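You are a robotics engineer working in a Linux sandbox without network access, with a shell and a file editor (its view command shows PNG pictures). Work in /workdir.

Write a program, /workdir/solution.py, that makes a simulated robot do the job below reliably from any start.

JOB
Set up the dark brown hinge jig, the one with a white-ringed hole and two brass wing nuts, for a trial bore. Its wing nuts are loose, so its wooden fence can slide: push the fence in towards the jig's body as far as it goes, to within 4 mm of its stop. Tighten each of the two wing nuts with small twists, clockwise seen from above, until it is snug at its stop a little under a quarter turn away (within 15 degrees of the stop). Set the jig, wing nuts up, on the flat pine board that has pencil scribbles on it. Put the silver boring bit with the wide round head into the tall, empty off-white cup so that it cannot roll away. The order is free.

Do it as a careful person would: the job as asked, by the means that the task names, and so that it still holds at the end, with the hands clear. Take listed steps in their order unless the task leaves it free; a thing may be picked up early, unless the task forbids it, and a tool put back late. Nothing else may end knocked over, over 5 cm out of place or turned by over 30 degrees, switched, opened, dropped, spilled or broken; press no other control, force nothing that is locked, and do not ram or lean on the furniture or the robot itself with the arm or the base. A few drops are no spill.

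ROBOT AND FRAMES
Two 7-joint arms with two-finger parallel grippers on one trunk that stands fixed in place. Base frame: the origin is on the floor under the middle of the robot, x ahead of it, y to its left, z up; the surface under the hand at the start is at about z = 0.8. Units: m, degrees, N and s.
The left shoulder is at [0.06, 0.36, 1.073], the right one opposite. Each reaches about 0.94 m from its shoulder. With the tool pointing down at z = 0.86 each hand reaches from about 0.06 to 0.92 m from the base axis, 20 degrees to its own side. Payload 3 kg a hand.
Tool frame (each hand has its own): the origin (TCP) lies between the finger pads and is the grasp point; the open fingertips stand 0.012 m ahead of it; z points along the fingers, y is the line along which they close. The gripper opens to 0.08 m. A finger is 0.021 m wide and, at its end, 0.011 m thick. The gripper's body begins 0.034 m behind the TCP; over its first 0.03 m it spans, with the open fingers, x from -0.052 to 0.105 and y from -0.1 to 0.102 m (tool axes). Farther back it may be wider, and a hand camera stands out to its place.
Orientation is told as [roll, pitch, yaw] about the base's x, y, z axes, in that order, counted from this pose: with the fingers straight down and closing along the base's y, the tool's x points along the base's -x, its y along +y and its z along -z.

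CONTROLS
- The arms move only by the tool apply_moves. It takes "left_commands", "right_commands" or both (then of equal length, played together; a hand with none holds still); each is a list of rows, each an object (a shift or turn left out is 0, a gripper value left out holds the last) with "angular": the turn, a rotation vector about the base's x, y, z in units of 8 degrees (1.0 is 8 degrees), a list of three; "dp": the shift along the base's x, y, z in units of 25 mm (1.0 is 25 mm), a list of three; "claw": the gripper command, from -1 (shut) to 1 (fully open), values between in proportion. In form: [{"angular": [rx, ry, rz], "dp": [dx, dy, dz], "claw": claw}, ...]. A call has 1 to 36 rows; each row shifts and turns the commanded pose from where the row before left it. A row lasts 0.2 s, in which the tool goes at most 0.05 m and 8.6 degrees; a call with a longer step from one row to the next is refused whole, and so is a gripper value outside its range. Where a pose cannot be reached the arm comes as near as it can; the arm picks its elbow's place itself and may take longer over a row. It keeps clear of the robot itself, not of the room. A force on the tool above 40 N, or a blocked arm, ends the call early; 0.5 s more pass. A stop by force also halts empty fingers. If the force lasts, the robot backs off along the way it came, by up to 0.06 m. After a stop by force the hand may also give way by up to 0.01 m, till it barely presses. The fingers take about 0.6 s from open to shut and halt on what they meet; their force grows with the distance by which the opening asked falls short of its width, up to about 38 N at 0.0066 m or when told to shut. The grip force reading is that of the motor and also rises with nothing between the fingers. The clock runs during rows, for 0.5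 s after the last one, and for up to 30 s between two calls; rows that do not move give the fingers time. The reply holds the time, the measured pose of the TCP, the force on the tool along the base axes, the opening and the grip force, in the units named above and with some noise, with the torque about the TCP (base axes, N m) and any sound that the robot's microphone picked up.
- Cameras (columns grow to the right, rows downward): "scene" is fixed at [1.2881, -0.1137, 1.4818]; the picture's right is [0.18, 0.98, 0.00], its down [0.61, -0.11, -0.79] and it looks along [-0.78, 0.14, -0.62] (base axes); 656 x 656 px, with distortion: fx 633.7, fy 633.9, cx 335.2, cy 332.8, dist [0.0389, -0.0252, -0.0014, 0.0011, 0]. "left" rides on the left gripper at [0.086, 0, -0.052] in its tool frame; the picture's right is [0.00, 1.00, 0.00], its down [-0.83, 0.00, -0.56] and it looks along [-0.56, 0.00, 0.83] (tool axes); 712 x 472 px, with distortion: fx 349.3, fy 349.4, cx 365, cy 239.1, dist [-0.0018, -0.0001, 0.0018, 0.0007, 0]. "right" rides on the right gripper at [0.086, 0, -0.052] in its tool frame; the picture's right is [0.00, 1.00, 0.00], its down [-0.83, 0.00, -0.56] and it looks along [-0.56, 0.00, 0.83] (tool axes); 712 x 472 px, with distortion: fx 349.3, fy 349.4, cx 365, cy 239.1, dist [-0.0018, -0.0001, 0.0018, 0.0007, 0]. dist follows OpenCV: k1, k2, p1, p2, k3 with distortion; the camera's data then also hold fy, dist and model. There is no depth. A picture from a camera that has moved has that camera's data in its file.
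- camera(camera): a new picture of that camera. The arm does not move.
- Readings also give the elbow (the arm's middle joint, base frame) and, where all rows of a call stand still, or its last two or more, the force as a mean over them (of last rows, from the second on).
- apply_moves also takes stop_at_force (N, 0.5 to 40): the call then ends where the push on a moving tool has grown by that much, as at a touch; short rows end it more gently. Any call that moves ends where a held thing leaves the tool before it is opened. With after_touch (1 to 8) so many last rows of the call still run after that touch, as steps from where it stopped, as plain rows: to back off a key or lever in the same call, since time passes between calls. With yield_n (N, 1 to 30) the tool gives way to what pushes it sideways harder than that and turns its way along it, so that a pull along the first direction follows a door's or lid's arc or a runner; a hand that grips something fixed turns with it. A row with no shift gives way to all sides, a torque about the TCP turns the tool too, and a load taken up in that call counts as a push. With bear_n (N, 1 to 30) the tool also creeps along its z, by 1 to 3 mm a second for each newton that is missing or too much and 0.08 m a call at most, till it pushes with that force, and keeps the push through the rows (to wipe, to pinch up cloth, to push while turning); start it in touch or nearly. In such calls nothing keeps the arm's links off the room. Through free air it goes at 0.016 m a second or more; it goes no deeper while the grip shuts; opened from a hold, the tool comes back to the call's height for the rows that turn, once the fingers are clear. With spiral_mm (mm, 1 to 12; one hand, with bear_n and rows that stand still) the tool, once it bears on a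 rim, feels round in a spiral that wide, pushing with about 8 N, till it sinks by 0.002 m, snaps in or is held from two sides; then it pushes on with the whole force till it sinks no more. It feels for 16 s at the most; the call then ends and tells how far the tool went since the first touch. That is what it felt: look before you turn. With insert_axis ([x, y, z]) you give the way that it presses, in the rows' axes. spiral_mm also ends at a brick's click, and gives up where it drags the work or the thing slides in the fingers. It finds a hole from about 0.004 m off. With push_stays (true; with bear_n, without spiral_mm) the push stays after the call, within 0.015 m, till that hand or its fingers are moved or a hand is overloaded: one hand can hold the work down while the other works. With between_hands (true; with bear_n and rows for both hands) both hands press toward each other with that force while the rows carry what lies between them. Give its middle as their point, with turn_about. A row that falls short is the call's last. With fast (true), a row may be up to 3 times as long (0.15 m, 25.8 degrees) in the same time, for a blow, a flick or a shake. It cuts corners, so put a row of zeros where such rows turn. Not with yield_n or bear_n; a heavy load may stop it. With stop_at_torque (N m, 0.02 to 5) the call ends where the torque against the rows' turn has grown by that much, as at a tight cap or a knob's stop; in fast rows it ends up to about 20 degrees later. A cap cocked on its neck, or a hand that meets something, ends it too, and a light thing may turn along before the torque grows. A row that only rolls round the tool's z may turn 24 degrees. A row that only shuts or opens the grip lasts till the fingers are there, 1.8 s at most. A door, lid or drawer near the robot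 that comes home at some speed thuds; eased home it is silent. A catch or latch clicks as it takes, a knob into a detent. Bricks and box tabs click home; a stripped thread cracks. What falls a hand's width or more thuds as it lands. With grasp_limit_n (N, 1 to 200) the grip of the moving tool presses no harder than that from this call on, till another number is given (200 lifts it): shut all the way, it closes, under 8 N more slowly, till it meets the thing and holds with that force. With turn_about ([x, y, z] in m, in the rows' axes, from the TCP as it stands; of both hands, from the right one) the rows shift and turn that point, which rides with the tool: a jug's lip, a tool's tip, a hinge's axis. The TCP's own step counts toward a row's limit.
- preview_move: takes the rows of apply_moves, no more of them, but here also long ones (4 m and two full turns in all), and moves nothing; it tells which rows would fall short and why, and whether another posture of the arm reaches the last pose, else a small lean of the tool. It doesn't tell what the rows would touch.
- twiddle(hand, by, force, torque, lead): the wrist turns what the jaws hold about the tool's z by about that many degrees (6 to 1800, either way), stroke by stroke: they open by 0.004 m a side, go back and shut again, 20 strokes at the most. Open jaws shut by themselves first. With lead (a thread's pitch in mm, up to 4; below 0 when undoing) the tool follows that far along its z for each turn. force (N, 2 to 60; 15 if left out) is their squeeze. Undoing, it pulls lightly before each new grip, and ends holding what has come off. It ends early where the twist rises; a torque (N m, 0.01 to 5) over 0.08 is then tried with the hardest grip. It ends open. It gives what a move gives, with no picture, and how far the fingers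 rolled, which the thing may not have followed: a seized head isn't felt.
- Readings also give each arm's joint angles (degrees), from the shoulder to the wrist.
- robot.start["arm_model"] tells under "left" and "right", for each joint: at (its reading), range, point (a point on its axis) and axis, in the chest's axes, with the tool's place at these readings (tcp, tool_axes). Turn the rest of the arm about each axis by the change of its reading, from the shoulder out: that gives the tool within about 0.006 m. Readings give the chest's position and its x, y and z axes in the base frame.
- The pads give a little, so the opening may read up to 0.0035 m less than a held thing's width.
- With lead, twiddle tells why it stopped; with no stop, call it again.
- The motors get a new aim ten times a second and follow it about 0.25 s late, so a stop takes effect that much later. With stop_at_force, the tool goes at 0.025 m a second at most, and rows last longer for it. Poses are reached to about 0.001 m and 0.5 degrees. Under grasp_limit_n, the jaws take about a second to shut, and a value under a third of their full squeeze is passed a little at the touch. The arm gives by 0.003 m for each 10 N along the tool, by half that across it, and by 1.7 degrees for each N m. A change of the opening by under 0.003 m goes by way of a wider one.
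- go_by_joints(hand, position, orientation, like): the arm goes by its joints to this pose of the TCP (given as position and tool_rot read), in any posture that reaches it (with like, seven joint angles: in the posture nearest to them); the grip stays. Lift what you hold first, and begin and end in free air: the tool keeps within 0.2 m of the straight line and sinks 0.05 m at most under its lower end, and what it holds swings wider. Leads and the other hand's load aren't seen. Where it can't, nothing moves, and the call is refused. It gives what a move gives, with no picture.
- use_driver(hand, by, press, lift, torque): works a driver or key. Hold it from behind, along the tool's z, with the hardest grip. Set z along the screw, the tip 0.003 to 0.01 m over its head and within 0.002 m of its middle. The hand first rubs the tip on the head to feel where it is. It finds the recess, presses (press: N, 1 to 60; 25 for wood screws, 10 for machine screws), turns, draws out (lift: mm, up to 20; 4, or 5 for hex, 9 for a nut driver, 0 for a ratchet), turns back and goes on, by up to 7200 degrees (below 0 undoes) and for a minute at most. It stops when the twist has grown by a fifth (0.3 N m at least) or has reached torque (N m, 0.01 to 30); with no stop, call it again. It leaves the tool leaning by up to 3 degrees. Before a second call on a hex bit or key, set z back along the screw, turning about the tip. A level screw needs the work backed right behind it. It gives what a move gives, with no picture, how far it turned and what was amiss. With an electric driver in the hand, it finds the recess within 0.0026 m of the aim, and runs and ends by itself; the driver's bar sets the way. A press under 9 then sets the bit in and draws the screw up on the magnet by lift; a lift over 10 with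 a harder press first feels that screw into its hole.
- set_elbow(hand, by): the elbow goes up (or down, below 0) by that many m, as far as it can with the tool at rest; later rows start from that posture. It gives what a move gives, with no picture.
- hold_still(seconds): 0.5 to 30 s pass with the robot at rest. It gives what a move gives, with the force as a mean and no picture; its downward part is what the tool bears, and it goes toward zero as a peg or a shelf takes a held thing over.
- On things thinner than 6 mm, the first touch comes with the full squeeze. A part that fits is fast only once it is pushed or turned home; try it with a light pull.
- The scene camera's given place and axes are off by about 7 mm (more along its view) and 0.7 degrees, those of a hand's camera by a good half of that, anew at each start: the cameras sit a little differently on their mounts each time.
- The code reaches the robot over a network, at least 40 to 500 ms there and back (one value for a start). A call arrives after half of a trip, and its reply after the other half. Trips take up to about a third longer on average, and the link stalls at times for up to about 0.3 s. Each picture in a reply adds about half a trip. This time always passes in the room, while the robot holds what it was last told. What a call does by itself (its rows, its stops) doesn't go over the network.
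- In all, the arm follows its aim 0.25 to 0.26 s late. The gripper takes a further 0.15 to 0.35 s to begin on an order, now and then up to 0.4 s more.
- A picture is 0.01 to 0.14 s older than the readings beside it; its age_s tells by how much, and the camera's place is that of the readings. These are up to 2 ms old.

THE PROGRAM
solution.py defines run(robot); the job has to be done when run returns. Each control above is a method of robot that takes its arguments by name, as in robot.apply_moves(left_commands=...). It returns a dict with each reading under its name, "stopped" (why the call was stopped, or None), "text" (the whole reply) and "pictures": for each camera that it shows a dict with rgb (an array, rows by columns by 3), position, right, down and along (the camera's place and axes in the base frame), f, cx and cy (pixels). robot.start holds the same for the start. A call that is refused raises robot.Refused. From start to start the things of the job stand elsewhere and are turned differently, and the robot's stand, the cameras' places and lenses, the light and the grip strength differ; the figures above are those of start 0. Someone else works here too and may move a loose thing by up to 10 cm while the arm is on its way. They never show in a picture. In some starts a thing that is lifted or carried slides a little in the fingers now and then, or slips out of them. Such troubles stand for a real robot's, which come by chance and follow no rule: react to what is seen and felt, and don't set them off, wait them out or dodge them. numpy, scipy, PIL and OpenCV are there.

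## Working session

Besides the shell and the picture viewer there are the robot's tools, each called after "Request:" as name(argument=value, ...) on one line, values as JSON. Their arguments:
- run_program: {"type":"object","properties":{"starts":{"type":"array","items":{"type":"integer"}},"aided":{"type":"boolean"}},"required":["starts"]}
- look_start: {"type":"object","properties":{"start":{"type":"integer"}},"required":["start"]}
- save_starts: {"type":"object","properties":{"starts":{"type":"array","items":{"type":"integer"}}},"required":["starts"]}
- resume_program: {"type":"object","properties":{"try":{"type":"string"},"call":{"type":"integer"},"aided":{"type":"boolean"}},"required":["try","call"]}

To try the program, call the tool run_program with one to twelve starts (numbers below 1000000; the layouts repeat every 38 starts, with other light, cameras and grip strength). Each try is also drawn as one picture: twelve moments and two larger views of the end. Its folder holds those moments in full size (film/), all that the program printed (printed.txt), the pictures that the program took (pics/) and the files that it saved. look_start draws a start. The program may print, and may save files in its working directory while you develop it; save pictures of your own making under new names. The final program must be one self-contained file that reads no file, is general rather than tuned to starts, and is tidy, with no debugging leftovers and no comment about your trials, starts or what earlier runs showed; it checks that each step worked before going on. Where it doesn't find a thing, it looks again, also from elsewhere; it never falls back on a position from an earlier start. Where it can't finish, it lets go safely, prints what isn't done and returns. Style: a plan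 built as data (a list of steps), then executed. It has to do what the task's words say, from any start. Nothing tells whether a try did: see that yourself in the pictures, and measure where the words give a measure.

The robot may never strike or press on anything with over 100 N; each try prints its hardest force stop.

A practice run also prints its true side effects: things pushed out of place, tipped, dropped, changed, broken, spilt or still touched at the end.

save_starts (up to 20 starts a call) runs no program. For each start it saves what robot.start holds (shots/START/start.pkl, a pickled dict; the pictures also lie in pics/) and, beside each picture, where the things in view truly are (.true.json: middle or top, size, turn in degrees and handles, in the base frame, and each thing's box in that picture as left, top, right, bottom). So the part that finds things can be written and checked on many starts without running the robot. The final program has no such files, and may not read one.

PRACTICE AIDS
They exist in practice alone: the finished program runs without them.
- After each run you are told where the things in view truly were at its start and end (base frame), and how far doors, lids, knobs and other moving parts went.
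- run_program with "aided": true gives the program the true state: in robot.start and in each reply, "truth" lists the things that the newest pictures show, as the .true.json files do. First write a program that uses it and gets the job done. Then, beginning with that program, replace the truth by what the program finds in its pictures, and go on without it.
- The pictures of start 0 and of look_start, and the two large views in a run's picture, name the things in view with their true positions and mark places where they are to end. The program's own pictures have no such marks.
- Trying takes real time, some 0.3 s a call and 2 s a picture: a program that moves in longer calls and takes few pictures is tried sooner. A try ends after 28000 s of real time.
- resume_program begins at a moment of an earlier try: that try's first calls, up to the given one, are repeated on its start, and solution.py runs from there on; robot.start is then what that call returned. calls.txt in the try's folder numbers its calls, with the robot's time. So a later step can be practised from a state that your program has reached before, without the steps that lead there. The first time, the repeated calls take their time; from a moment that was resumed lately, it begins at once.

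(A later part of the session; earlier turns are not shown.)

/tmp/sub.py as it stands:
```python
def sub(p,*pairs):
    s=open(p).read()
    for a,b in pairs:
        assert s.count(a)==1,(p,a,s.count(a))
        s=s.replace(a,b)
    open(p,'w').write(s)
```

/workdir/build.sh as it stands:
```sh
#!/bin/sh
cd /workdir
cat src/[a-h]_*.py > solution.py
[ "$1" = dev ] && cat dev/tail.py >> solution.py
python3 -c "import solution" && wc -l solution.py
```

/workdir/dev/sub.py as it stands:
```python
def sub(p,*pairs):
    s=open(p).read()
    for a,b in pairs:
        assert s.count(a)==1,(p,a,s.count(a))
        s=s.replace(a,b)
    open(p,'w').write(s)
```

```bash
cd /workdir && cat src/g_*.py
```

```text
# ---------------------------------------------------------------------------------------------------- carrying

def dip(load):
    """By how many degrees a held bit's shank points the way of the fingers."""
    return np.degrees(np.arctan2(load.axes[2, 0], np.hypot(*load.axes[:2, 0])))


def hangs(load):
    return dip(load) < -60


def carry(arm, relief, place, rot, floor):
    """Lifts what the hand holds and takes it to above a pose, no lower than floor.

    It goes by the way that lets it stay lowest, or high over everything if that way is out of reach or blocked.
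    """
    start, change = angles_of(arm.rot), wrap(angles_of(rot) - angles_of(arm.rot))
    detours, long_way = mesh(np.linspace(-0.2, 0.2, 9), (0, 1)).T
    changes = change - np.outer(long_way, (360 * np.sign(change[0]), 0, 0))
    across = np.cross(UP, place - arm.place) / (apart(place, arm.place) + 0.02)
    shape = np.vstack([arm.load.points, gripper_shape(arm.opening)])
    path = [(at_height(arm.place + share * (place - arm.place) + np.outer(detours, across) * np.sin(np.pi * share), 0.0),
             tool(*(start + share * changes).T)) for share in np.linspace(0, 1, 25)]
    needs = np.maximum([relief.needs(carried(shape, *pose)) + 0.015 for pose in path], floor)
    levels = np.array([needs[max(k - 3, 0):k + 4].max(0) for k in range(0, 25, 3)])
    levels[0] = np.maximum(levels[0], arm.place[2])
    path = [(at_height(places, level), rots) for (places, rots), level in zip(path[::3], levels)]
    costs = arm.effort(*path, from_here=True)[1] + 20 * levels.mean(0) + 2 * np.abs(detours)
    costs += 0.002 * np.abs(changes[:, 0])
    if np.isfinite(costs.min()):
        k = costs.argmin()
        arm.creep(path[0][0][k], arm.rot, 14)
        arm.glide(*[(places[k], rots[k]) for places, rots in path[1:]], stop_at_force=10)
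        if not arm.stopped and apart(arm.place, place) < 0.008:
            return
    arm.feel(at_height(arm.place, TRAVEL), arm.rot, 14)
    arm.jump(at_height(place, TRAVEL + 0.08), rot)
    arm.creep(at_height(place, needs[-1].max()), rot)


def set_aside(bench, arm, next_arm=None):
    """Sets what the hand holds down on bare table; a bit so that the next arm can take it well."""
    load, relief = arm.load, bench.relief()
    x, y, yaw = mesh(np.arange(0.36, 0.7, 0.04), np.arange(-0.56, 0.57, 0.04), range(0, 360, 60)).T
    rots = tool(yaw)
    if load.thing is BIT and not hangs(load):
        hinge = np.cross(load.axes[:, 0], UP)
        tip = (BIT.rests[0].pitch - dip(load)) * hinge / np.linalg.norm(hinge)
        rots = rots @ Rotation.from_rotvec(tip, degrees=True).as_matrix()
    places = np.c_[x, y, TABLE - (rots[:, 2] @ load.points.T).min(1)]
    costs = 100 * relief.uneven(places, 0.09) + relief.clash(carried(gripper_shape(0.04), places, rots))
    costs += 5 * apart(places, arm.place)
    best = np.argsort(costs)[:300]
    places, rots, costs = places[best], rots[best], costs[best]
    joints, effort = arm.effort((places, rots))
    costs += effort + 0.1 * np.abs(joints[:, 6] - arm.joints[6])
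    if next_arm:
        shanks = rots @ load.axes[:, 0]
        costs += 2 * next_arm.effort((places, tool(np.degrees(np.arctan2(shanks[:, 1], shanks[:, 0])))))[1]
    k = bench.cheapest(costs, "a bare spot")
    carry(arm, relief, places[k], rots[k], places[k][2] + 0.02)
    put_down(bench, arm)


def put_down(bench, arm):
    """Lowers what the hand holds until it touches, and lets go."""
    load = arm.load
    arm.feel(at_height(arm.place, TABLE + 0.008), arm.rot, 4)
    bench.disturb(load.thing, arm.place + arm.rot @ load.offset)
    arm.let_go()


def free_hands(bench):
    """After a setback: leaves both hands empty and clear of the bench."""
    for arm in sorted(bench.arms, key=Arm.holds):
        for way in (set_aside, set_aside, put_down):
            if arm.holds() and not bench.other(arm).holds():
                bench.attempt(way, bench, arm)
        if arm.load:
            bench.disturb(arm.load.thing, at_height(arm.place, bench.hunches[arm.load.thing.name][2]))
        if arm.load or arm.place[2] < TRAVEL - 0.01:
            arm.let_go()


# ----------------------------------------------------------------------------------------------------- the bit

SHANK_NECK, SHANK_END = 0.0175, 0.0615  # where the giving and the taking hand hold the bit
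SHANK_WIDTH, HEAD_WIDTH = (0.006, 0.0115), (0.008, 0.017)
BIT_OPENING = 0.026


def bit_grips(pose):
    """Ways to take the bit: the hand's places and angles, and which of them pinch the top of the head, not the shank."""
    if standing(pose):
        angles = mesh(range(0, 360, 30), [0], [0])
        return np.tile(placed((SHANK_END, 0, 0), pose), (len(angles), 1)), angles, np.zeros(len(angles), bool)
    along, across = mesh((0, 180), (0, -15, 8, 25), (0, -12, 12)), mesh((90, 270), (0, -20, 20), [0])
    angles, by_head = np.vstack([along, across]) + (pose[3], 0, 0), np.arange(len(along) + len(across)) >= len(along)
    rots = tool(*angles.T)
    spots = placed(np.where(by_head[:, None], (-0.007, 0, 0), (SHANK_NECK, 0, 0)), pose)
    lowest = carried(gripper_shape(BIT_OPENING)[:16], np.zeros(3), rots)[..., 2].min(1)
    backs = np.where(by_head, FINGERTIP + 0.0065, np.maximum(-0.0112 - lowest, 0))
    return spots - rots[:, :, 2] * backs[:, None], angles, by_head


def over_cup(cup, z, rots):
    """The hand's place at the level z with the bit's shank over the middle of the cup."""
    return at_height(cup[:3] - 0.03 * rots[..., 2], z)


def ways_into_cup(arm, cup):
    """For each yaw and lean of the hand: its rotation, the joints above the cup, and the cost."""
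    yaws, leans = mesh(range(0, 360, 30), (0, -8, 8, -15, 15)).T
    rots = tool(yaws, leans)
    joints, effort = arm.effort((over_cup(cup, 1.03, rots), rots), (over_cup(cup, 0.87, rots), rots))
    return rots, joints, effort + 0.05 * np.abs(leans)


def pick_up_bit(bench):
    """Takes a lying bit by the neck, with the shank's end free for the other hand, or a standing one by that end.

    Where no such grip can be had, the bit is first laid down elsewhere.
    """
    for _ in range(3):
        cup, pose = bench.find(CUP).pose, bench.find(BIT).pose
        at_cup = np.array([ways_into_cup(arm, cup)[2].min() for arm in bench.arms])
        if not np.isfinite(at_cup.min()):
            raise Trouble(f"no hand reaches into {CUP.name}")
        relief = bench.relief(placed(outline(BIT), pose))
        places, angles, by_head = bit_grips(pose)
        rots = tool(*angles.T)
        handy = standing(pose) | (angles[:, 0] == pose[3]) & (angles[:, 1] < 10)
        costs = 0.04 * np.abs(angles[:, 1:]).sum(1) + 0.5 * by_head
        costs += 2 * relief.clash(carried(gripper_shape(BIT_OPENING + 0.004), places + 0.003 * UP, rots))
        efforts = [arm.effort((places + 0.14 * UP, rots), (places, rots)) for arm in bench.arms]
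        direct = np.where(handy, at_cup[::1 if standing(pose) else -1, None], np.inf)
        detour = 2.5 + at_cup.min()
        a, k = bench.cheapest(costs + [effort for _, effort in efforts] + np.minimum(direct, detour), BIT.name)
        arm = bench.arms[a]
        bench.other(arm).park()
        arm.open(BIT_OPENING)
        arm.jump(places[k] + 0.14 * UP, rots[k], efforts[a][0][k])
        arm.move((places[k] + 0.09 * UP, rots[k]))
        if not standing(pose):
            bench.confirm(arm, BIT)
        bench.disturb(BIT)
        arm.creep(places[k] + 0.035 * UP, rots[k])
        arm.creep(places[k], rots[k])
        arm.shut(*HEAD_WIDTH if by_head[k] else SHANK_WIDTH, BIT.name)
        arm.take(BIT, pose[:3], frame(pose), outline(BIT))
        bench.disturb(BIT, pose[:3])
        if direct[a, k] < detour:
            return
        set_aside(bench, arm, bench.arms[at_cup.argmin() if standing(pose) else at_cup.argmax()])
    raise Trouble("the bit does not come to lie where it can be taken well")


def hand_over_bit(bench):
    """Holds the shank up at a slant for the other hand to take along its length, so that the bit hangs head down."""
    giver = bench.holder()
    taker, load = bench.other(giver), giver.load
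    if hangs(load):
        return
    slant, relief = 48, bench.relief(carried(load.points, giver.place, giver.rot))
    giving = tool(90 * taker.side, 2 - slant - dip(load))
    taking = tool(0, 0, taker.side * (slant - 90))
    shank = -taking[:, 2]
    spots = mesh(np.arange(0.36, 0.57, 0.04), np.arange(-0.24, 0.25, 0.04), [0.94])
    costs = giver.effort((spots, giving))[1] + taker.effort((spots + 0.17 * shank, taking), (spots + 0.05 * shank, taking))[1]
    costs += 2 * relief.uneven(spots, 0.06)
    costs += 20 * np.maximum(relief.needs(carried(gripper_shape(0.01), spots, giving)), 0) + apart(spots, giver.place)
    spot = spots[bench.cheapest(costs, "a place to hand the bit over")]
    taker.open(0.034)
    carry(giver, relief, spot, giving, spot[2])
    neck = giver.place + giver.rot @ (load.offset + SHANK_NECK * load.axes[:, 0])
    end = neck + (SHANK_END - SHANK_NECK) * shank
    taker.jump(end + 0.12 * shank, taking)
    taker.move((end + 0.035 * shank, taking))
    giver.call(giver.robot.hold_still, seconds=0.5)
    taker.creep(end, taking, 4)
    taker.shut(*SHANK_WIDTH, "the bit's shank")
    taker.take(BIT, taker.place - SHANK_END * shank, taker.rot @ turn(0, 90), outline(BIT))
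    giver.open(0.045)
    giver.move((giver.place - 0.08 * giver.rot[:, 2], giver.rot))
    taker.move((taker.place + 0.07 * shank, taking))
    giver.park()


def lower_bit_into_cup(bench):
    arm = bench.holder()
    for _ in range(3):
        cup = bench.find(CUP).pose
        rots, joints, costs = ways_into_cup(arm, cup)
        k = bench.cheapest(costs, CUP.name)
        arm.jump(over_cup(cup, 1.03, rots[k]), rots[k], joints[k])
        cup = bench.glance(arm, CUP)
        if cup is not None:
            break
    else:
        raise Trouble("the cup is not where it was seen")
    arm.move((over_cup(cup, CUP_RIM + 0.105, rots[k]), rots[k]))
    arm.feel(over_cup(cup, 0.863, rots[k]), rots[k], 3)
    if not arm.stopped or arm.place[2] > CUP_RIM + 0.025:
        bench.disturb(CUP)
        raise Trouble("the bit did not come down on the cup's bottom")
    bench.disturb(CUP)
    bench.disturb(BIT, at_height(cup, TABLE + 0.02))
    arm.let_go()


def bit_is_in_cup(bench):
    """Whether the bit was last at the cup, and the cup now shows something inside."""
    cup = bench.find(CUP)
    return BIT.name in bench.hunches and apart(bench.hunches[BIT.name], cup.pose) < 0.13 and clutter_in_cup(*cup) > 0.2


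# ----------------------------------------------------------------------------------------------------- the jig

HOOKS = [(0.0, 0.003, 0.024), (0.0, -0.054, 0.025)]  # the hole, and the gap between the body and the fence
HOOK_ANGLES = mesh(range(0, 360, 15), (0, 10, 20, 28))
PINCH = np.array([0.0, -0.042, 0.019])  # the hand's place in the jig's frame while it holds the fence in
PINCH_WIDTH = (0.05, 0.057)
# The hand's lean, and the y and z of the fingertip that goes into the hole.
PINCH_PATH = [(-8, -0.004, 0.034), (-8, -0.004, 0.018), (-8, -0.016, 0.018), (0, -0.016, 0.018), (0, -0.016, 0.007)]


def pinch_opening(gap):
    return min(0.08, 0.0625 + gap)


def pinch_path(pose, gap, flip):
    """The hand's poses while one finger hooks into the hole, the other comes down outside the fence, and both sink."""
    path = []
    for lean, y, z in PINCH_PATH:
        axes = frame(pose) @ turn(0, 0, lean)
        path.append((placed((0, y, z), pose) - axes @ (0, pinch_opening(gap) / 2, -FINGERTIP), axes @ tool(flip)))
    return path


def seats(arm, relief, board, flip):
    """Ways to set the jig on the board with the hand turned by flip on it: the hand's places and rotations, and their costs."""
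    ways = mesh((0, 180), np.linspace(-0.06, 0.06, 9), (0.005, -0.007, 0.017))
    axes = turn(board[3] + ways[:, 0])
    origins = at_height(board, BOARD_TOP) + (axes @ np.c_[ways[:, 1:], np.zeros(len(ways))][..., None])[..., 0]
    places, rots = origins + axes @ PINCH, axes @ tool(flip)
    costs = relief.clash(carried(jig_footprint(0, 0.011), origins, axes))
    costs += relief.clash(carried(gripper_shape(0.064)[16:], places, rots))
    costs += 12 * np.abs(ways[:, 1]) + 50 * np.abs(ways[:, 2] - 0.005)
    joints, effort = arm.effort((places, rots))
    return places, rots, joints, costs + effort


def pinch_options(bench, relief, shifts):
    """For each arm, flip and shift of the jig: the joints above it, and the cost of taking it to the board from there."""
    sight, board = bench.find(JIG), bench.find(BOARD).pose
    gap, joints, costs = fence_gap(*sight), [], []
    footprints = placed(jig_footprint(gap, 0.012), sight.pose) + shifts[:, None]
    hemmed_in = 0.5 * relief.hits(footprints) + 20 * np.maximum(relief.needs(footprints) - 0.01, 0)
    for arm, flip in itertools.product(bench.arms, (0, 180)):
        (above, leaning), *_, (down, level) = pinch_path(sight.pose, gap, flip)
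        first, effort = arm.effort((above + shifts + 0.13 * UP, leaning), (down + shifts, leaning), (down + shifts, level))
        clash = relief.clash(carried(gripper_shape(pinch_opening(gap)), down + shifts, level))
        joints.append(first)
        costs.append(effort + clash + hemmed_in + seats(arm, relief, board, flip)[3].min())
    return np.reshape(joints, (2, 2, -1, 7)), np.reshape(costs, (2, 2, -1))


def jig_relief(bench):
    bench.find(BOARD)
    sight = bench.find(JIG)
    return bench.relief(placed(jig_bulk(fence_gap(*sight)), sight.pose))


def hook_places(pose):
    """The hand's place for each hook and each of its angles."""
    depths = 0.011 - 0.00015 * HOOK_ANGLES[:, 1:]
    return placed(HOOKS, pose)[:, None] + tool(*HOOK_ANGLES.T)[:, :, 2] * (depths - FINGERTIP)


def hooks_that_draw(sight, shifts):
    """For each shift and hook: the hole draws the jig any way, the fence only if it is out and goes first."""
    leads = shifts @ frame(sight.pose)[:, 1] < -0.75 * np.linalg.norm(shifts, axis=-1)
    return np.stack([np.ones_like(leads), leads & (fence_gap(*sight) > 0.016)], -1)


def hook_options(bench, relief, shift):
    """For each arm, hook and angle of the hand: the joints above the jig, and the cost of drawing it along."""
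    hooks, rots, joints, costs = hook_places(bench.find(JIG).pose), tool(*HOOK_ANGLES.T), [], []
    for arm, (h, places) in itertools.product(bench.arms, enumerate(hooks)):
        aboves = at_height(places - 0.04 * rots[:, :, 2], TRAVEL)
        first, effort = arm.effort((aboves, rots), (places, rots), (places + shift, rots))
        clash = sum(relief.clash(carried(gripper_shape(0), places + share * shift, rots)) for share in np.linspace(0, 1, 5))
        joints.append(first)
        costs.append(effort + 0.4 * clash + 0.015 * HOOK_ANGLES[:, 1] + 0.8 * h)
    return np.reshape(joints, (2, 2, -1, 7)), np.reshape(costs, (2, 2, -1))


def slide_jig_clear(bench):
    """Slides the jig over the table until it can be pinched: within reach, and out from beside or under other things."""
    ways = mesh(range(0, 360, 15), (0.025, 0.05, 0.075, 0.1, 0.13, 0.16, 0.2))
    shifts = np.vstack([np.zeros(3), turn(ways[:, 0])[:, :, 0] * ways[:, 1:]])
    for _ in range(4):
        relief, sight = jig_relief(bench), bench.find(JIG)
        if sight.pose[2] > TABLE + 0.004:
            return
        footprint = placed(jig_footprint(fence_gap(*sight), 0.006), sight.pose)
        hits = np.array([relief.clash(footprint + share * shifts[:, None]) for share in np.linspace(0, 1, 13)])
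        lengths = np.linalg.norm(shifts, axis=1)
        costs = np.maximum(np.diff(hits, axis=0), 0).sum(0) + np.where(lengths > 0, 0.8 + 4 * lengths, 0)
        far = np.min([apart(sight.pose[:3] + shifts, arm.chain.shoulder) for arm in bench.arms], 0)
        costs += np.minimum(pinch_options(bench, relief, shifts)[1].min((0, 1)), 30 * far)
        reached = np.isfinite(hook_options(bench, relief, shifts[0])[1]).any((0, 2))
        costs[(lengths > 0) & ~(hooks_that_draw(sight, shifts) & reached).any(1)] = np.inf
        shift = shifts[bench.cheapest(costs, JIG.name)]
        if not shift.any():
            return
        drag_jig(bench, relief, shift)


def drag_jig(bench, relief, shift):
    """Hooks the shut fingers into the jig and draws it along."""
    shift = shift + 0.006 * shift / np.linalg.norm(shift)
    joints, costs = hook_options(bench, relief, shift)
    costs[:, ~hooks_that_draw(bench.find(JIG), shift)] = np.inf
    a, h, k = bench.cheapest(costs, JIG.name)
    arm, rot = bench.arms[a], tool(*HOOK_ANGLES[k])
    back = -0.04 * rot[:, 2]
    bench.other(arm).park()
    arm.open(0)
    arm.jump(at_height(hook_places(bench.find(JIG).pose)[h, k] + back, TRAVEL), rot, joints[a, h, k])
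    pose = bench.confirm(arm, JIG)
    place = hook_places(pose)[h, k]
    bench.disturb(JIG)
    arm.move((at_height(place + back, 0.92), rot))
    arm.creep(place + back, rot)
    arm.creep(place, rot)
    arm.feel(place + shift, rot, 10)
    bench.disturb(JIG, pose[:3] + (arm.place - place) * LEVEL)
    arm.glide((arm.place + back, rot), pace=0.008)
    arm.rise()


def push_fence_in(bench):
    """Pinches the fence against the body, one finger in the hole; the same grip then carries the jig."""
    relief, sight = jig_relief(bench), bench.find(JIG)
    gap = fence_gap(*sight)
    if gap > 0.004 and min(wing_slack(wing, *sight) for wing in WINGS) < 30:
        raise Trouble("a wing nut already locks the fence")
    joints, costs = pinch_options(bench, relief, np.zeros((1, 3)))
    a, f, _ = k = bench.cheapest(costs, JIG.name)
    arm, flip = bench.arms[a], 180 * f
    above, leaning = pinch_path(sight.pose, gap, flip)[0]
    bench.other(arm).park()
    arm.open(pinch_opening(gap))
    arm.jump(above + 0.13 * UP, leaning, joints[k])
    arm.move((above + 0.08 * UP, leaning))
    pose = bench.confirm(arm, JIG)
    above, inside, hooked, astride, down = pinch_path(pose, gap, flip)
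    bench.disturb(JIG)
    arm.creep(*above)
    arm.creep(*inside)
    arm.glide(hooked, pace=0.005)
    arm.creep(*astride, 8)
    arm.shut(*PINCH_WIDTH, "the fence at its stop")
    arm.open(arm.opening + 0.01)
    arm.creep(*down, 8)
    arm.shut(*PINCH_WIDTH, JIG.name)
    axes = arm.rot @ tool(flip).T
    arm.take(JIG, arm.place - axes @ PINCH, axes, jig_bulk(0))


def set_jig_on_board(bench):
    arm = bench.holder()
    load = arm.load
    relief = bench.relief(placed(jig_bulk(0.02), bench.hunches[JIG.name]))
    for _ in range(3):
        places, rots, joints, costs = seats(arm, relief, bench.find(BOARD).pose, 180 * (load.axes[1, 1] < 0))
        k = bench.cheapest(costs + 0.1 * np.abs(joints[:, 6] - arm.joints[6]), BOARD.name)
        carry(arm, relief, places[k], rots[k], places[k][2] + 0.025)
        if not bench.board_moved(arm):
            break
    arm.feel(places[k] - 0.01 * UP, rots[k], 6)
    if not arm.stopped or arm.place[2] > places[k][2] + 0.016:
        bench.disturb(BOARD)
        raise Trouble("the jig did not come down on the board")
    axes = arm.rot @ load.axes
    bench.disturb(JIG, at_height(arm.place + arm.rot @ load.offset, BOARD_TOP), np.degrees(np.arctan2(axes[1, 0], axes[0, 0])))
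    arm.let_go(0.01)


def fence_is_in(bench):
    return fence_gap(*bench.find(JIG)) <= 0.003


def jig_is_on_board(bench):
    pose, board = bench.find(JIG).pose, bench.find(BOARD).pose
    along, across, _ = np.abs((pose[:3] - board[:3]) @ frame(board))
    return abs(pose[2] - BOARD_TOP) < 0.004 and np.abs(pose[4:]).max() < 3 and along < 0.075 and across < 0.025


def tighten(wing, bench):
    """Small twists with a fresh grip for each; the last one presses down, so that the nut turns and not the jig."""
    if not fence_is_in(bench):
        raise Trouble("the fence has to be in before the wing nuts are tightened")
    relief, sight = jig_relief(bench), bench.find(JIG)
    slack, grip = wing_slack(wing, *sight), wing.pivot + 0.0465 * UP
    place, blades = placed(grip, sight.pose), wing.stop + slack + np.array([0, 180])
    path = [(place, tool(sight.pose[3] + blades - twist)) for twist in np.linspace(0, slack + 8, 5)]
    costs = sum(relief.clash(carried(gripper_shape(0.02), *pose)) for pose in path)
    efforts = [arm.effort((place + 0.12 * UP, path[0][1]), *path) for arm in bench.arms]
    a, k = bench.cheapest([costs + effort for _, effort in efforts], "the wing nut")
    arm = bench.arms[a]
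    bench.other(arm).park()
    arm.open(0.024)
    arm.jump(place + 0.12 * UP, path[0][1][k], efforts[a][0][k])
    pose = bench.confirm(arm, JIG)
    place, yaw = placed(grip, pose), pose[3] + blades[k]
    bench.disturb(JIG)
    arm.move((place + 0.05 * UP, tool(yaw)))
    arm.creep(place, tool(yaw))
    while slack > 36:
        twist = min(25, slack - 25)
        arm.shut(0.002, 0.007, "the wing nut's blade")
        slack, yaw = slack - twist, yaw - twist
        arm.glide((place, tool(yaw)), swing=5)
        arm.open(0.016)
    arm.shut(0.002, 0.007, "the wing nut's blade")
    arm.play([{}] * 3 + [{"angular": [0, 0, -(slack + 2) / 8 / 8]}] * 8, bear_n=20)
    arm.let_go(0.012)


def is_snug(wing, bench):
    return wing_slack(wing, *bench.find(JIG)) <= 8
```

```bash
cd /workdir && cat src/h_*.py; cat dev/tail.py; cat dev/brief.sh; cat dev/trouble.sh; tail -70 dev/last_exp_solution.py
```

```text
# -------------------------------------------------------------------------------------------------------- plan

Step = namedtuple("Step", "goal actions checks")

PLAN = [
    Step("the boring bit is in the cup", [pick_up_bit, hand_over_bit, lower_bit_into_cup], [bit_is_in_cup]),
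    Step("the jig is on the board with its fence in", [slide_jig_clear, push_fence_in, set_jig_on_board],
         [fence_is_in, jig_is_on_board]),
    Step("the first wing nut is snug", [partial(tighten, WINGS[0])], [partial(is_snug, WINGS[0])]),
    Step("the second wing nut is snug", [partial(tighten, WINGS[1])], [partial(is_snug, WINGS[1])]),
]
ATTEMPTS = 6


def perform(step, bench):
    """Does a step's actions, unless its checks hold already, and checks the outcome."""
    if all(check(bench) for check in step.checks):
        return
    for action in step.actions:
        action(bench)
    if not all(check(bench) for check in step.checks):
        raise Trouble(f"the pictures do not yet show that {step.goal}")


def achieve(step, bench):
    """Performs a step, anew after each setback. Returns whether it is done."""
    for _ in range(ATTEMPTS):
        trouble = bench.attempt(perform, step, bench)
        if trouble is None:
            return True
        bench.attempt(free_hands, bench)
        if isinstance(trouble, Missing):
            break
    return False


def run(robot):
    bench = Bench(robot)
    for step in PLAN:
        achieve(step, bench)
    bench.disturb(CUP)
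    undone = [step.goal for step in PLAN if not achieve(step, bench)]
    for arm in bench.arms:
        bench.attempt(arm.park)
    for goal in undone:
        print(f"Not done: {goal}.")
    if not undone:
        print("Done: " + "; ".join(step.goal for step in PLAN) + ".")


# ---- development tail: logging only
import pickle as _pickle, time as _time
_T={}; _LOG=[]; _N={JIG.name:'hinge boring jig',BOARD.name:'pencil-marked pine board',CUP.name:'mixing cup',BIT.name:'hinge cup bit'}
_now=[0.0]; _full=open('full.txt','w')
def _p(*a,loud=False):
    print('%.0f'%_now[0],*a,file=_full,flush=True)
    if loud: print('%.0f'%_now[0],*a)
class _Spy:
    def __init__(s,r): s.r=r; s.start=r.start; s.Refused=r.Refused; s.n=0; s.note(r.start)
    def note(s,rep):
        _now[0]=rep.get('time',_now[0])
        for t in rep.get('truth',None) or []:
            o=_T.get(t['name'])
            if o and 'size' in t and t['name'] not in('battery pack','pine scrap','corner block') and np.linalg.norm(np.subtract(o['centre'],t['centre']))>.004: _p('  truth',t['name'],o['centre'],o.get('yaw'),'->',t['centre'],t.get('yaw'),t.get('tilt'))
            _T[t['name']]=t
    def __getattr__(s,name):
        def f(**k):
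            s.n+=1; rep=getattr(s.r,name)(**k); s.note(rep)
            if name=='camera':
                d=dict(rep['pictures'][k['camera']]); del d['rgb']; _LOG.append(dict(hand=k['camera'],pic=d,truth=dict(_T),call=s.n,opening=s.last[k['camera']+'_opening']))
            else:
                s.last=rep; h=k.get('hand') or ('left' if 'left_commands' in k else 'right')
                if name!='hold_still': _p('   #%d'%s.n,name[:5],h[0],len(k.get(h+'_commands',[])),{a:b for a,b in k.items() if a in('stop_at_force','bear_n')} or '',rep[h+'_position'],rep[h+'_tool_rot'],'F',rep[h+'_ft_force'],'o',rep[h+'_opening'],(rep.get('stopped') or '')[:70],[k for k in rep if 'reach' in k or 'short' in k] or '')
            return rep
        return f
def _true(thing):
    t=_T.get(_N[thing.name])
    if not t: return None
    c=np.array(t['centre'])
    if thing is BIT: c=c+turn(t['yaw'])@[-.0275,0,0]
    return np.r_[c[:2],t['foot_top_z'][0]+(.016 if thing is BIT else 0),t['yaw'],0,0]
def _err(thing,pose):
    t=_true(thing)
    return '' if t is None or pose is None else 'err %s %.1f'%(np.round((pose[:3]-t[:3])*1000,1),0 if thing is CUP else wrap(pose[3]-t[3],180 if thing is BOARD else 360))
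_recognise=recognise
def recognise(thing,pictures,near):
    pose=_recognise(thing,pictures,near)
    for l in _LOG[-len(pictures):]: l['tag']=thing.name; l['pose']=pose
    x=''
    if pose is not None:
        x='%.2f %s'%(agreement(thing.edges,pose[None],pictures)[0],np.round(pose,3).tolist())
        if thing is JIG: x+=' gap %.4f wings %s'%(fence_gap(pose,pictures),[float(wing_slack(w,pose,pictures)) for w in WINGS])+' true %s'%[_T.get(n,{}).get('now') for n in('jig fence','jig left wing cam','jig right wing cam')]
        if thing is CUP: x+=' clutter %.3f'%clutter_in_cup(pose,pictures)
    _p(' see',thing.name,x,_err(thing,pose)); return pose
_refine=refine
def refine(thing,pose,pictures,rounds=14,tilt=(0,0,0)):
    out=_refine(thing,pose,pictures,rounds,tilt)
    if len(pictures)==1 and rounds==14: _p(' glance',thing.name,'%.2f moved %.1f'%(out[1],1000*apart(out[0],pose)),_err(thing,out[0])); _LOG[-1].update(tag='glance '+thing.name,pose=out[0])
    return out
_cheapest=Bench.cheapest
def _ch(self,costs,what):
    k=_cheapest(self,costs,what)
    if what!='a view of it': _p(' choose',what,[int(i) for i in k],'of',np.shape(costs),'%.2f'%np.asarray(costs)[k],'first %.2f'%np.asarray(costs).flat[0])
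    return k
Bench.cheapest=_ch
_Relief=Relief; _R=[0]
class Relief(_Relief):
    def __init__(s,h,own=None):
        if own is None: return super().__init__(h)
        super().__init__(h,own); _R[0]+=1
        cv2.imwrite('relief%d.png'%_R[0],np.hstack([cv2.applyColorMap(np.clip((m-.8)/.11*255,0,255).astype(np.uint8),cv2.COLORMAP_TURBO) for m in(h,s.tight)]))
def _named(f):
    def g(b):
        _p('ACTION',getattr(f,'__name__','tighten')); return f(b)
    return g
PLAN=[s._replace(actions=[_named(f) for f in s.actions]) for s in PLAN]
_init=Trouble.__init__
def _ti(self,m): _init(self,m); _p('TROUBLE',m)
Trouble.__init__=_ti
_run=run; _Bench=Bench; _B=[]
class Bench(_Bench):
    def __init__(s,r): super().__init__(r); _B.append(s)
def run(robot):
    t=_time.time()
    try: _run(_Spy(robot))
    finally:
        _pickle.dump(dict(log=_LOG,mounts={a.hand:a.mount for a in _B[0].arms}),open('log.pkl','wb')); _p('real %.0f cpu %.0f'%(_time.time()-t,_time.process_time()),loud=True)
#!/bin/sh
# brief log: no calls, no truth of carried things
grep -v "^[0-9]*    #" $1/full.txt | grep -v "  truth " | sed 's/, 0.0, 0.0\]/]/; s/the //; s/  */ /g' | cut -c1-${2:-150}
#!/bin/sh
# run, lines before, lines after, max count
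grep -m ${4:-9} -B$2 -A$3 TROUBLE $1/full.txt | sed 's/  */ /g; s/stop_at_force/saf/; s/the //g; s/, /,/g; s/hinge //' | cut -c1-150
    c=np.array(t['centre'])
    if thing is BIT: c=c+turn(t['yaw'])@[-.0275,0,0]
    return np.r_[c[:2],t['foot_top_z'][0]+(.016 if thing is BIT else 0),t['yaw'],0,0]
def _err(thing,pose):
    t=_true(thing)
    return '' if t is None or pose is None else 'err %s %.1f'%(np.round((pose[:3]-t[:3])*1000,1),0 if thing is CUP else wrap(pose[3]-t[3],180 if thing is BOARD else 360))
_recognise=recognise
def recognise(thing,pictures,near):
    pose=_recognise(thing,pictures,near)
    for l in _LOG[-len(pictures):]: l['tag']=thing.name; l['pose']=pose
    x=''
    if pose is not None:
        x='%.2f %s'%(agreement(thing.edges,pose[None],pictures)[0],np.round(pose,3).tolist())
        if thing is JIG: x+=' gap %.4f wings %s'%(fence_gap(pose,pictures),[float(wing_slack(w,pose,pictures)) for w in WINGS])+' true %s'%[_T.get(n,{}).get('now') for n in('jig fence','jig left wing cam','jig right wing cam')]
        if thing is CUP: x+=' clutter %.3f'%clutter_in_cup(pose,pictures)
    _p(' see',thing.name,x,_err(thing,pose)); return pose
_refine=refine
def refine(thing,pose,pictures,rounds=14,tilt=(0,0,0)):
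    out=_refine(thing,pose,pictures,rounds,tilt)
    if len(pictures)==1 and rounds==14: _p(' glance',thing.name,'%.2f moved %.1f'%(out[1],1000*apart(out[0],pose)),_err(thing,out[0])); _LOG[-1].update(tag='glance '+thing.name,pose=out[0])
    return out
_cheapest=Bench.cheapest
def _ch(self,costs,what):
    k=_cheapest(self,costs,what)
    if what!='a view of it': _p(' choose',what,[int(i) for i in k],'of',np.shape(costs),'%.2f'%np.asarray(costs)[k],'first %.2f'%np.asarray(costs).flat[0])
    return k
Bench.cheapest=_ch
_Relief=Relief; _R=[0]
class Relief(_Relief):
    def __init__(s,h,own=None):
        if own is None: return super().__init__(h)
        super().__init__(h,own); _R[0]+=1
        cv2.imwrite('relief%d.png'%_R[0],np.hstack([cv2.applyColorMap(np.clip((m-.8)/.11*255,0,255).astype(np.uint8),cv2.COLORMAP_TURBO) for m in(h,s.tight)]))
def _named(f):
    def g(b):
        _p('ACTION',getattr(f,'__name__','tighten')); return f(b)
    return g
PLAN=[s._replace(actions=[_named(f) for f in s.actions]) for s in PLAN]
_init=Trouble.__init__
def _ti(self,m): _init(self,m); _p('TROUBLE',m)
Trouble.__init__=_ti
_run=run; _Bench=Bench; _B=[]
class Bench(_Bench):
    def __init__(s,r): super().__init__(r); _B.append(s)
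def run(robot):
    t=_time.time()
    try: _run(_Spy(robot))
    finally:
        _pickle.dump(dict(log=_LOG,mounts={a.hand:a.mount for a in _B[0].arms}),open('log.pkl','wb')); _p('real %.0f cpu %.0f'%(_time.time()-t,_time.process_time()),loud=True)

def exp(bench):
    dice=np.random.default_rng(int(1000*abs(bench.arms[0].place[0])))
    def go(*fs):
        for f in fs:
            _p('ACTION',f.__name__); f(bench)
    for i in range(6):
        def one():
            go(pick_up_bit,hand_over_bit)
            arm=bench.holder()
            if i<2: set_aside(bench,arm)
            else:
                b=bench.find(BOARD).pose
                p=placed((dice.uniform(-.13,.13),dice.choice([-1,1])*dice.uniform(.04,.08),0),b)
                arm.jump(at_height(p,1.0),tool(0,0,arm.side*-30*dice.random()))
                bench.disturb(BIT,at_height(arm.place,.816)); arm.open(.04); _p('DROPPED')
        for _ in range(4):
            if bench.attempt(one) is None: break
            bench.attempt(free_hands,bench)
    achieve(PLAN[0],bench)
def _run(robot): exp(Bench(robot))
```

```bash
cd /workdir && ./build.sh dev && cp dev/sub.py /tmp/sub.py
```

```text
1562 solution.py
```

Request:
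run_program(starts=[157,160,167], aided=true)

```text
start 157: the program ran to its end; ended at 488 s after 228 calls; force stops 0; side effects: none; picture: runs/034_start157/film.png
truly, at the start (base frame, m): jig fence middle [0.721, 0.059, 0.813], slid to 0.02 (shut 0.0, open 0.02); jig right wing cam middle [0.764, 0.122, 0.833], turned to 80.0 degrees (shut 0.0, open 80.0); jig left wing cam middle [0.665, 0.11, 0.833], turned to 80.0 degrees (shut 0.0, open 80.0); hinge boring jig middle [0.712, 0.135, 0.812], turned 7.0 degrees; pencil-marked pine board middle [0.487, 0.004, 0.809], turned -173.0 degrees; hinge cup bit middle [0.49, -0.362, 0.818], turned 32.0 degrees; mixing cup middle [0.288, 0.265, 0.845], turned -124.0 degrees; left long clamp screw handle middle [0.651, -0.218, 0.852], turned to 0.0 degrees (shut -3888.0, open 216.0); left long clamp clutch tab middle [0.689, -0.183, 0.853], turned to -0.0 degrees (shut 0.0, open 9.0); left long clamp sliding jaw middle [0.703, -0.166, 0.853], slid to 0.8765 (shut 0.068, open 1.0); steel nail middle [0.565, 0.21, 0.846], slid to 0.0 (shut -0.012, open 0.02); left long clamp swivel pad middle [0.758, -0.224, 0.852], slid to 0.0 (shut -0.027, open 0.002); copper nail middle [0.565, 0.34, 0.846], slid to 0.0 (shut -0.012, open 0.02); sander switch middle [0.705, 0.309, 0.857], slid to 0.0 (shut 0.0, open 0.016); pine block with nails middle [0.565, 0.27, 0.819], turned -90.0 degrees; cordless palm sander middle [0.74, 0.316, 0.855], turned -90.0 degrees
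truly, at the end (base frame, m): jig fence middle [0.492, -0.047, 0.832], slid to 0.0 (shut 0.0, open 0.02); jig right wing cam middle [0.545, -0.014, 0.852], turned to 6.3 degrees (shut 0.0, open 80.0); jig left wing cam middle [0.446, -0.005, 0.852], turned to 3.3 degrees (shut 0.0, open 80.0); hinge boring jig middle [0.497, 0.009, 0.831], turned -5.0 degrees; pencil-marked pine board middle [0.487, 0.004, 0.809], turned -173.0 degrees; hinge cup bit middle [0.288, 0.259, 0.844], turned -108.0 degrees; mixing cup middle [0.288, 0.265, 0.845], turned -124.0 degrees; battery pack middle [0.524, -0.856, 0.826], turned -90.0 degrees; pine scrap middle [0.59, -0.73, 0.809], turned -20.0 degrees
truly, parts that move: jig fence slides from 0 (shut) to 20 (open) mm: 20 at the start, -0 to 20 on the way, 0 at the end; jig right wing cam turns from 0 (shut) to 80 (open) degrees: 80 at the start, 6.3 to 80 on the way, 6.3 at the end; jig left wing cam turns from 0 (shut) to 80 (open) degrees: 80 at the start, 3.3 to 80 on the way, 3.3 at the end; left long clamp screw handle turns from -3888 (shut) to 216 (open) degrees: 0 at the start, 0 to 0 on the way, 0 at the end; left long clamp clutch tab turns from 0 (shut) to 9 (open) degrees: -0 at the start, -0 to -0 on the way, -0 at the end; left long clamp sliding jaw slides from 68 (shut) to 1000 (open) mm: 876.5 at the start, 876.5 to 876.5 on the way, 876.5 at the end; steel nail slides from -12 (shut) to 20 (open) mm: 0 at the start, 0 to 0 on the way, 0 at the end; left long clamp swivel pad slides from -27 (shut) to 2 (open) mm: 0 at the start, 0 to 0 on the way, 0 at the end
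Done: the boring bit is in the cup; the jig is on the board with its fence in; the first wing nut is snug; the second wing nut is snug.
488 real 520 cpu 133

start 160: the program ran to its end; ended at 712 s after 325 calls; force stops 0; side effects: none; picture: runs/034_start160/film.png
truly, at the start (base frame, m): jig fence middle [0.781, 0.124, 0.813], slid to 0.02 (shut 0.0, open 0.02); jig right wing cam middle [0.741, 0.189, 0.833], turned to 80.0 degrees (shut 0.0, open 80.0); jig left wing cam middle [0.711, 0.093, 0.833], turned to 80.0 degrees (shut 0.0, open 80.0); hinge boring jig middle [0.708, 0.147, 0.812], turned 73.0 degrees; pencil-marked pine board middle [0.358, 0.019, 0.809], turned 117.0 degrees; hinge cup bit middle [0.297, -0.343, 0.818], turned -122.0 degrees; mixing cup middle [0.506, 0.23, 0.845], turned 81.0 degrees; steel nail middle [0.615, 0.36, 0.846], slid to 0.0 (shut -0.012, open 0.02); left long clamp screw handle middle [0.701, -0.068, 0.852], turned to 0.0 degrees (shut -3888.0, open 216.0); pine block with nails middle [0.615, 0.42, 0.819], turned -90.0 degrees; left long clamp clutch tab middle [0.739, -0.033, 0.853], turned to -0.0 degrees (shut 0.0, open 9.0); copper nail middle [0.615, 0.49, 0.846], slid to 0.0 (shut -0.012, open 0.02); left long clamp sliding jaw middle [0.754, -0.016, 0.853], slid to 0.8765 (shut 0.068, open 1.0); sander switch middle [0.755, 0.459, 0.857], slid to 0.0 (shut 0.0, open 0.016); left long clamp swivel pad middle [0.808, -0.074, 0.852], slid to 0.0 (shut -0.027, open 0.002); cordless palm sander middle [0.79, 0.467, 0.855], turned -90.0 degrees
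truly, at the end (base frame, m): jig fence middle [0.408, 0.041, 0.832], slid to 0.0 (shut 0.0, open 0.02); jig right wing cam middle [0.355, 0.074, 0.852], turned to 1.7 degrees (shut 0.0, open 80.0); jig left wing cam middle [0.392, -0.019, 0.852], turned to 0.6 degrees (shut 0.0, open 80.0); hinge boring jig middle [0.356, 0.021, 0.831], turned 112.0 degrees; pencil-marked pine board middle [0.358, 0.019, 0.809], turned 117.0 degrees; hinge cup bit middle [0.508, 0.224, 0.844], turned -86.0 degrees; mixing cup middle [0.506, 0.23, 0.845], turned 81.0 degrees; battery pack middle [0.575, -0.706, 0.826], turned -90.0 degrees; pine scrap middle [0.61, 0.65, 0.809], turned -120.0 degrees; brass screw middle [0.605, -0.89, 0.85], turned to 0.0 degrees (shut -1800.0, open 2520.0)
truly, parts that move: jig fence slides from 0 (shut) to 20 (open) mm: 20 at the start, -0 to 20 on the way, 0 at the end; jig right wing cam turns from 0 (shut) to 80 (open) degrees: 80 at the start, 1.7 to 80 on the way, 1.7 at the end; jig left wing cam turns from 0 (shut) to 80 (open) degrees: 80 at the start, 0.6 to 80 on the way, 0.6 at the end; steel nail slides from -12 (shut) to 20 (open) mm: 0 at the start, 0 to 0 on the way, 0 at the end; left long clamp screw handle turns from -3888 (shut) to 216 (open) degrees: 0 at the start, 0 to 0 on the way, -0 at the end; left long clamp clutch tab turns from 0 (shut) to 9 (open) degrees: -0 at the start, -0 to -0 on the way, -0 at the end; copper nail slides from -12 (shut) to 20 (open) mm: 0 at the start, 0 to 0 on the way, 0 at the end; left long clamp sliding jaw slides from 68 (shut) to 1000 (open) mm: 876.5 at the start, 876.5 to 876.6 on the way, 876.6 at the end
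Setback: the boring bit slipped out of the left hand.
Setback: the boring bit slipped out of the right hand.
Done: the boring bit is in the cup; the jig is on the board with its fence in; the first wing nut is snug; the second wing nut is snug.
712 real 762 cpu 222

start 167: the program ran to its end; ended at 560 s after 249 calls; force stops 0; side effects: none; picture: runs/034_start167/film.png
truly, at the start (base frame, m): jig fence middle [0.875, 0.204, 0.813], slid to 0.02 (shut 0.0, open 0.02); jig right wing cam middle [0.845, 0.134, 0.833], turned to 80.0 degrees (shut 0.0, open 80.0); jig left wing cam middle [0.94, 0.164, 0.833], turned to 80.0 degrees (shut 0.0, open 80.0); hinge boring jig middle [0.898, 0.131, 0.812], turned -163.0 degrees; pencil-marked pine board middle [0.456, -0.005, 0.809], turned -168.0 degrees; hinge cup bit middle [0.292, -0.161, 0.818], turned 74.0 degrees; mixing cup middle [0.315, 0.399, 0.845], turned -147.0 degrees; left long clamp screw handle middle [0.651, -0.118, 0.852], turned to 0.0 degrees (shut -3888.0, open 216.0); left long clamp clutch tab middle [0.689, -0.083, 0.853], turned to -0.0 degrees (shut 0.0, open 9.0); left long clamp sliding jaw middle [0.704, -0.066, 0.853], slid to 0.8765 (shut 0.068, open 1.0); left long clamp swivel pad middle [0.758, -0.124, 0.852], slid to 0.0 (shut -0.027, open 0.002); steel nail middle [0.565, 0.31, 0.846], slid to 0.0 (shut -0.012, open 0.02); copper nail middle [0.565, 0.44, 0.846], slid to 0.0 (shut -0.012, open 0.02); pine block with nails middle [0.565, 0.37, 0.819], turned -90.0 degrees; corner block middle [0.834, -0.134, 0.838], turned -90.0 degrees; sander switch middle [0.705, 0.409, 0.857], slid to 0.0 (shut 0.0, open 0.016)
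truly, at the end (base frame, m): jig fence middle [0.449, 0.052, 0.832], slid to -0.0 (shut 0.0, open 0.02); jig right wing cam middle [0.399, 0.015, 0.852], turned to 4.4 degrees (shut 0.0, open 80.0); jig left wing cam middle [0.499, 0.014, 0.852], turned to 4.9 degrees (shut 0.0, open 80.0); hinge boring jig middle [0.449, -0.005, 0.831], turned 180.0 degrees; pencil-marked pine board middle [0.456, -0.005, 0.809], turned -168.0 degrees; hinge cup bit middle [0.326, 0.398, 0.844], turned -64.0 degrees; mixing cup middle [0.315, 0.399, 0.845], turned -147.0 degrees; battery pack middle [0.524, -0.756, 0.826], turned -90.0 degrees; pine scrap middle [0.56, 0.6, 0.809], turned -120.0 degrees; pine scrap middle [0.59, -0.63, 0.809], turned -20.0 degrees; driver trigger middle [0.624, -0.772, 0.826], slid to -0.0 (shut 0.0, open 0.008); brass screw middle [0.555, -0.94, 0.85], turned to 0.0 degrees (shut -1800.0, open 2520.0); cordless driver middle [0.618, -0.76, 0.826], turned -90.0 degrees
truly, parts that move: jig fence slides from 0 (shut) to 20 (open) mm: 20 at the start, -0 to 20 on the way, -0 at the end; jig right wing cam turns from 0 (shut) to 80 (open) degrees: 80 at the start, 4.4 to 80 on the way, 4.4 at the end; jig left wing cam turns from 0 (shut) to 80 (open) degrees: 80 at the start, 4.9 to 80 on the way, 4.9 at the end; left long clamp screw handle turns from -3888 (shut) to 216 (open) degrees: 0 at the start, 0 to 0 on the way, 0 at the end; left long clamp clutch tab turns from 0 (shut) to 9 (open) degrees: -0 at the start, -0 to -0 on the way, -0 at the end; left long clamp sliding jaw slides from 68 (shut) to 1000 (open) mm: 876.5 at the start, 876.5 to 876.5 on the way, 876.5 at the end; left long clamp swivel pad slides from -27 (shut) to 2 (open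) mm: 0 at the start, 0 to 0 on the way, 0 at the end; steel nail slides from -12 (shut) to 20 (open) mm: 0 at the start, 0 to 0 on the way, 0 at the end
Done: the boring bit is in the cup; the jig is on the board with its fence in; the first wing nut is snug; the second wing nut is snug.
560 real 576 cpu 151
```

```bash
cd /workdir && ls runs | tail -4 && sh dev/trouble.sh runs/034_start160 6 8 3
```

```text
033_start167
034_start157
034_start160
034_start167
139 choose a place to hand bit over [14] of (78,) 0.67 first 2.47
141 #68 apply r 1 [0.3261,-0.6994,1.1451] [0.2,0.8,-45.2] F [1.1,0.0,-0.1] o 0.0342 
147 truth cup bit [0.299,-0.342,0.819] -124.0 -> [0.299,-0.341,0.939] -124.0 15
147 #69 apply l 24 {'saf': 14} [0.3048,-0.3323,0.939] [-12.0,-15.1,-122.6] F [-0.8,0.1,-1.8] o 0.0089 
151 truth cup bit [0.299,-0.341,0.939] -124.0 -> [0.35,-0.349,0.807] -139.0 151
151 #70 apply l 16 {'saf': 10} [0.3535,-0.2662,0.9402] [-5.9,-42.0,-106.1] F [0.3,0.1,-0.9] o 0.0 stopped in row 9 (left hand): held thing left tool; 
151 TROUBLE boring bit slipped out of left hand
152 #71 apply l 1 [0.3528,-0.2664,0.941] [-5.9,-42.0,-106.2] F [0.1,0.1,0.5] o 0.0058 
154 #72 apply l 7 [0.3664,-0.2367,0.9788] [-5.9,-42.0,-106.2] F [0.0,0.3,0.3] o 0.0058 
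154 ACTION pick_up_bit
158 #73 go_by l 0 [0.3261,0.6996,1.1457] [-0.4,0.9,45.6] F [-0.9,-0.2,0.3] o 0.0058 
160 #74 go_by r 0 [0.3942,-0.2488,1.0097] [-0.2,26.0,30.0] F [-0.7,-0.3,-0.2] o 0.0342 
164 #77 go_by r 0 [0.408,-0.2795,1.0074] [17.8,9.8,90.0] F [-1.4,0.6,0.9] o 0.0342 
169 #80 go_by r 0 [0.398,-0.2428,1.0071] [-17.8,10.0,-60.1] F [-0.7,0.5,0.4] o 0.0342 
170 see boring bit 0.26 [0.37,-0.331,0.816,224.664,9.0,0.0] err [-0.5 -0.1 29. ] 3.7
--
254 #110 apply r 4 [0.5602,-0.3195,1.0241] [42.0,0.1,0.0] F [0.7,-0.3,-1.3] o 0.0091 
258 #111 go_by l 0 [0.3262,0.6994,1.1457] [-0.2,0.5,45.4] F [-0.4,-0.3,-0.6] o 0.0449 
258 ACTION lower_bit_into_cup
258 choose tall cup [15] of (60,) 0.11 first 0.16
260 truth cup bit [0.558,-0.3,0.995] -95.0 -> [0.576,-0.027,0.817] 92.0 22
260 #112 go_by r 0 [0.5573,0.141,1.0308] [7.3,0.5,77.1] F [-2.3,4.5,0.0] o 0.0004 stopped (right hand): held thing left tool; commanded pose 
260 TROUBLE boring bit slipped out of right hand
261 #113 apply r 1 [0.5624,0.133,1.0307] [7.1,0.5,76.4] F [-0.4,-0.4,-0.4] o 0.006 
263 #114 apply r 7 [0.5697,0.1323,1.0804] [7.1,0.5,76.4] F [-0.4,0.1,0.9] o 0.006 
263 ACTION pick_up_bit
266 #115 go_by r 0 [0.3254,-0.6998,1.1453] [0.2,0.7,-45.4] F [0.6,-0.3,0.1] o 0.006 
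269 #116 go_by l 0 [0.5487,0.079,1.01] [0.2,26.2,-89.6] F [-0.5,0.7,-0.1] o 0.0449 
274 #119 go_by l 0 [0.515,0.0798,1.0071] [18.2,9.9,-30.0] F [-0.4,-0.1,-0.6] o 0.0449 
277 #122 go_by l 0 [0.5765,0.1865,1.0076] [-18.0,10.2,-30.2] F [-0.1,-0.8,0.1] o 0.0449 
278 see boring bit 0.36 [0.578,-0.054,0.816,96.453,9.0,0.0] err [0.7 0.4 7. ] 4.5
```

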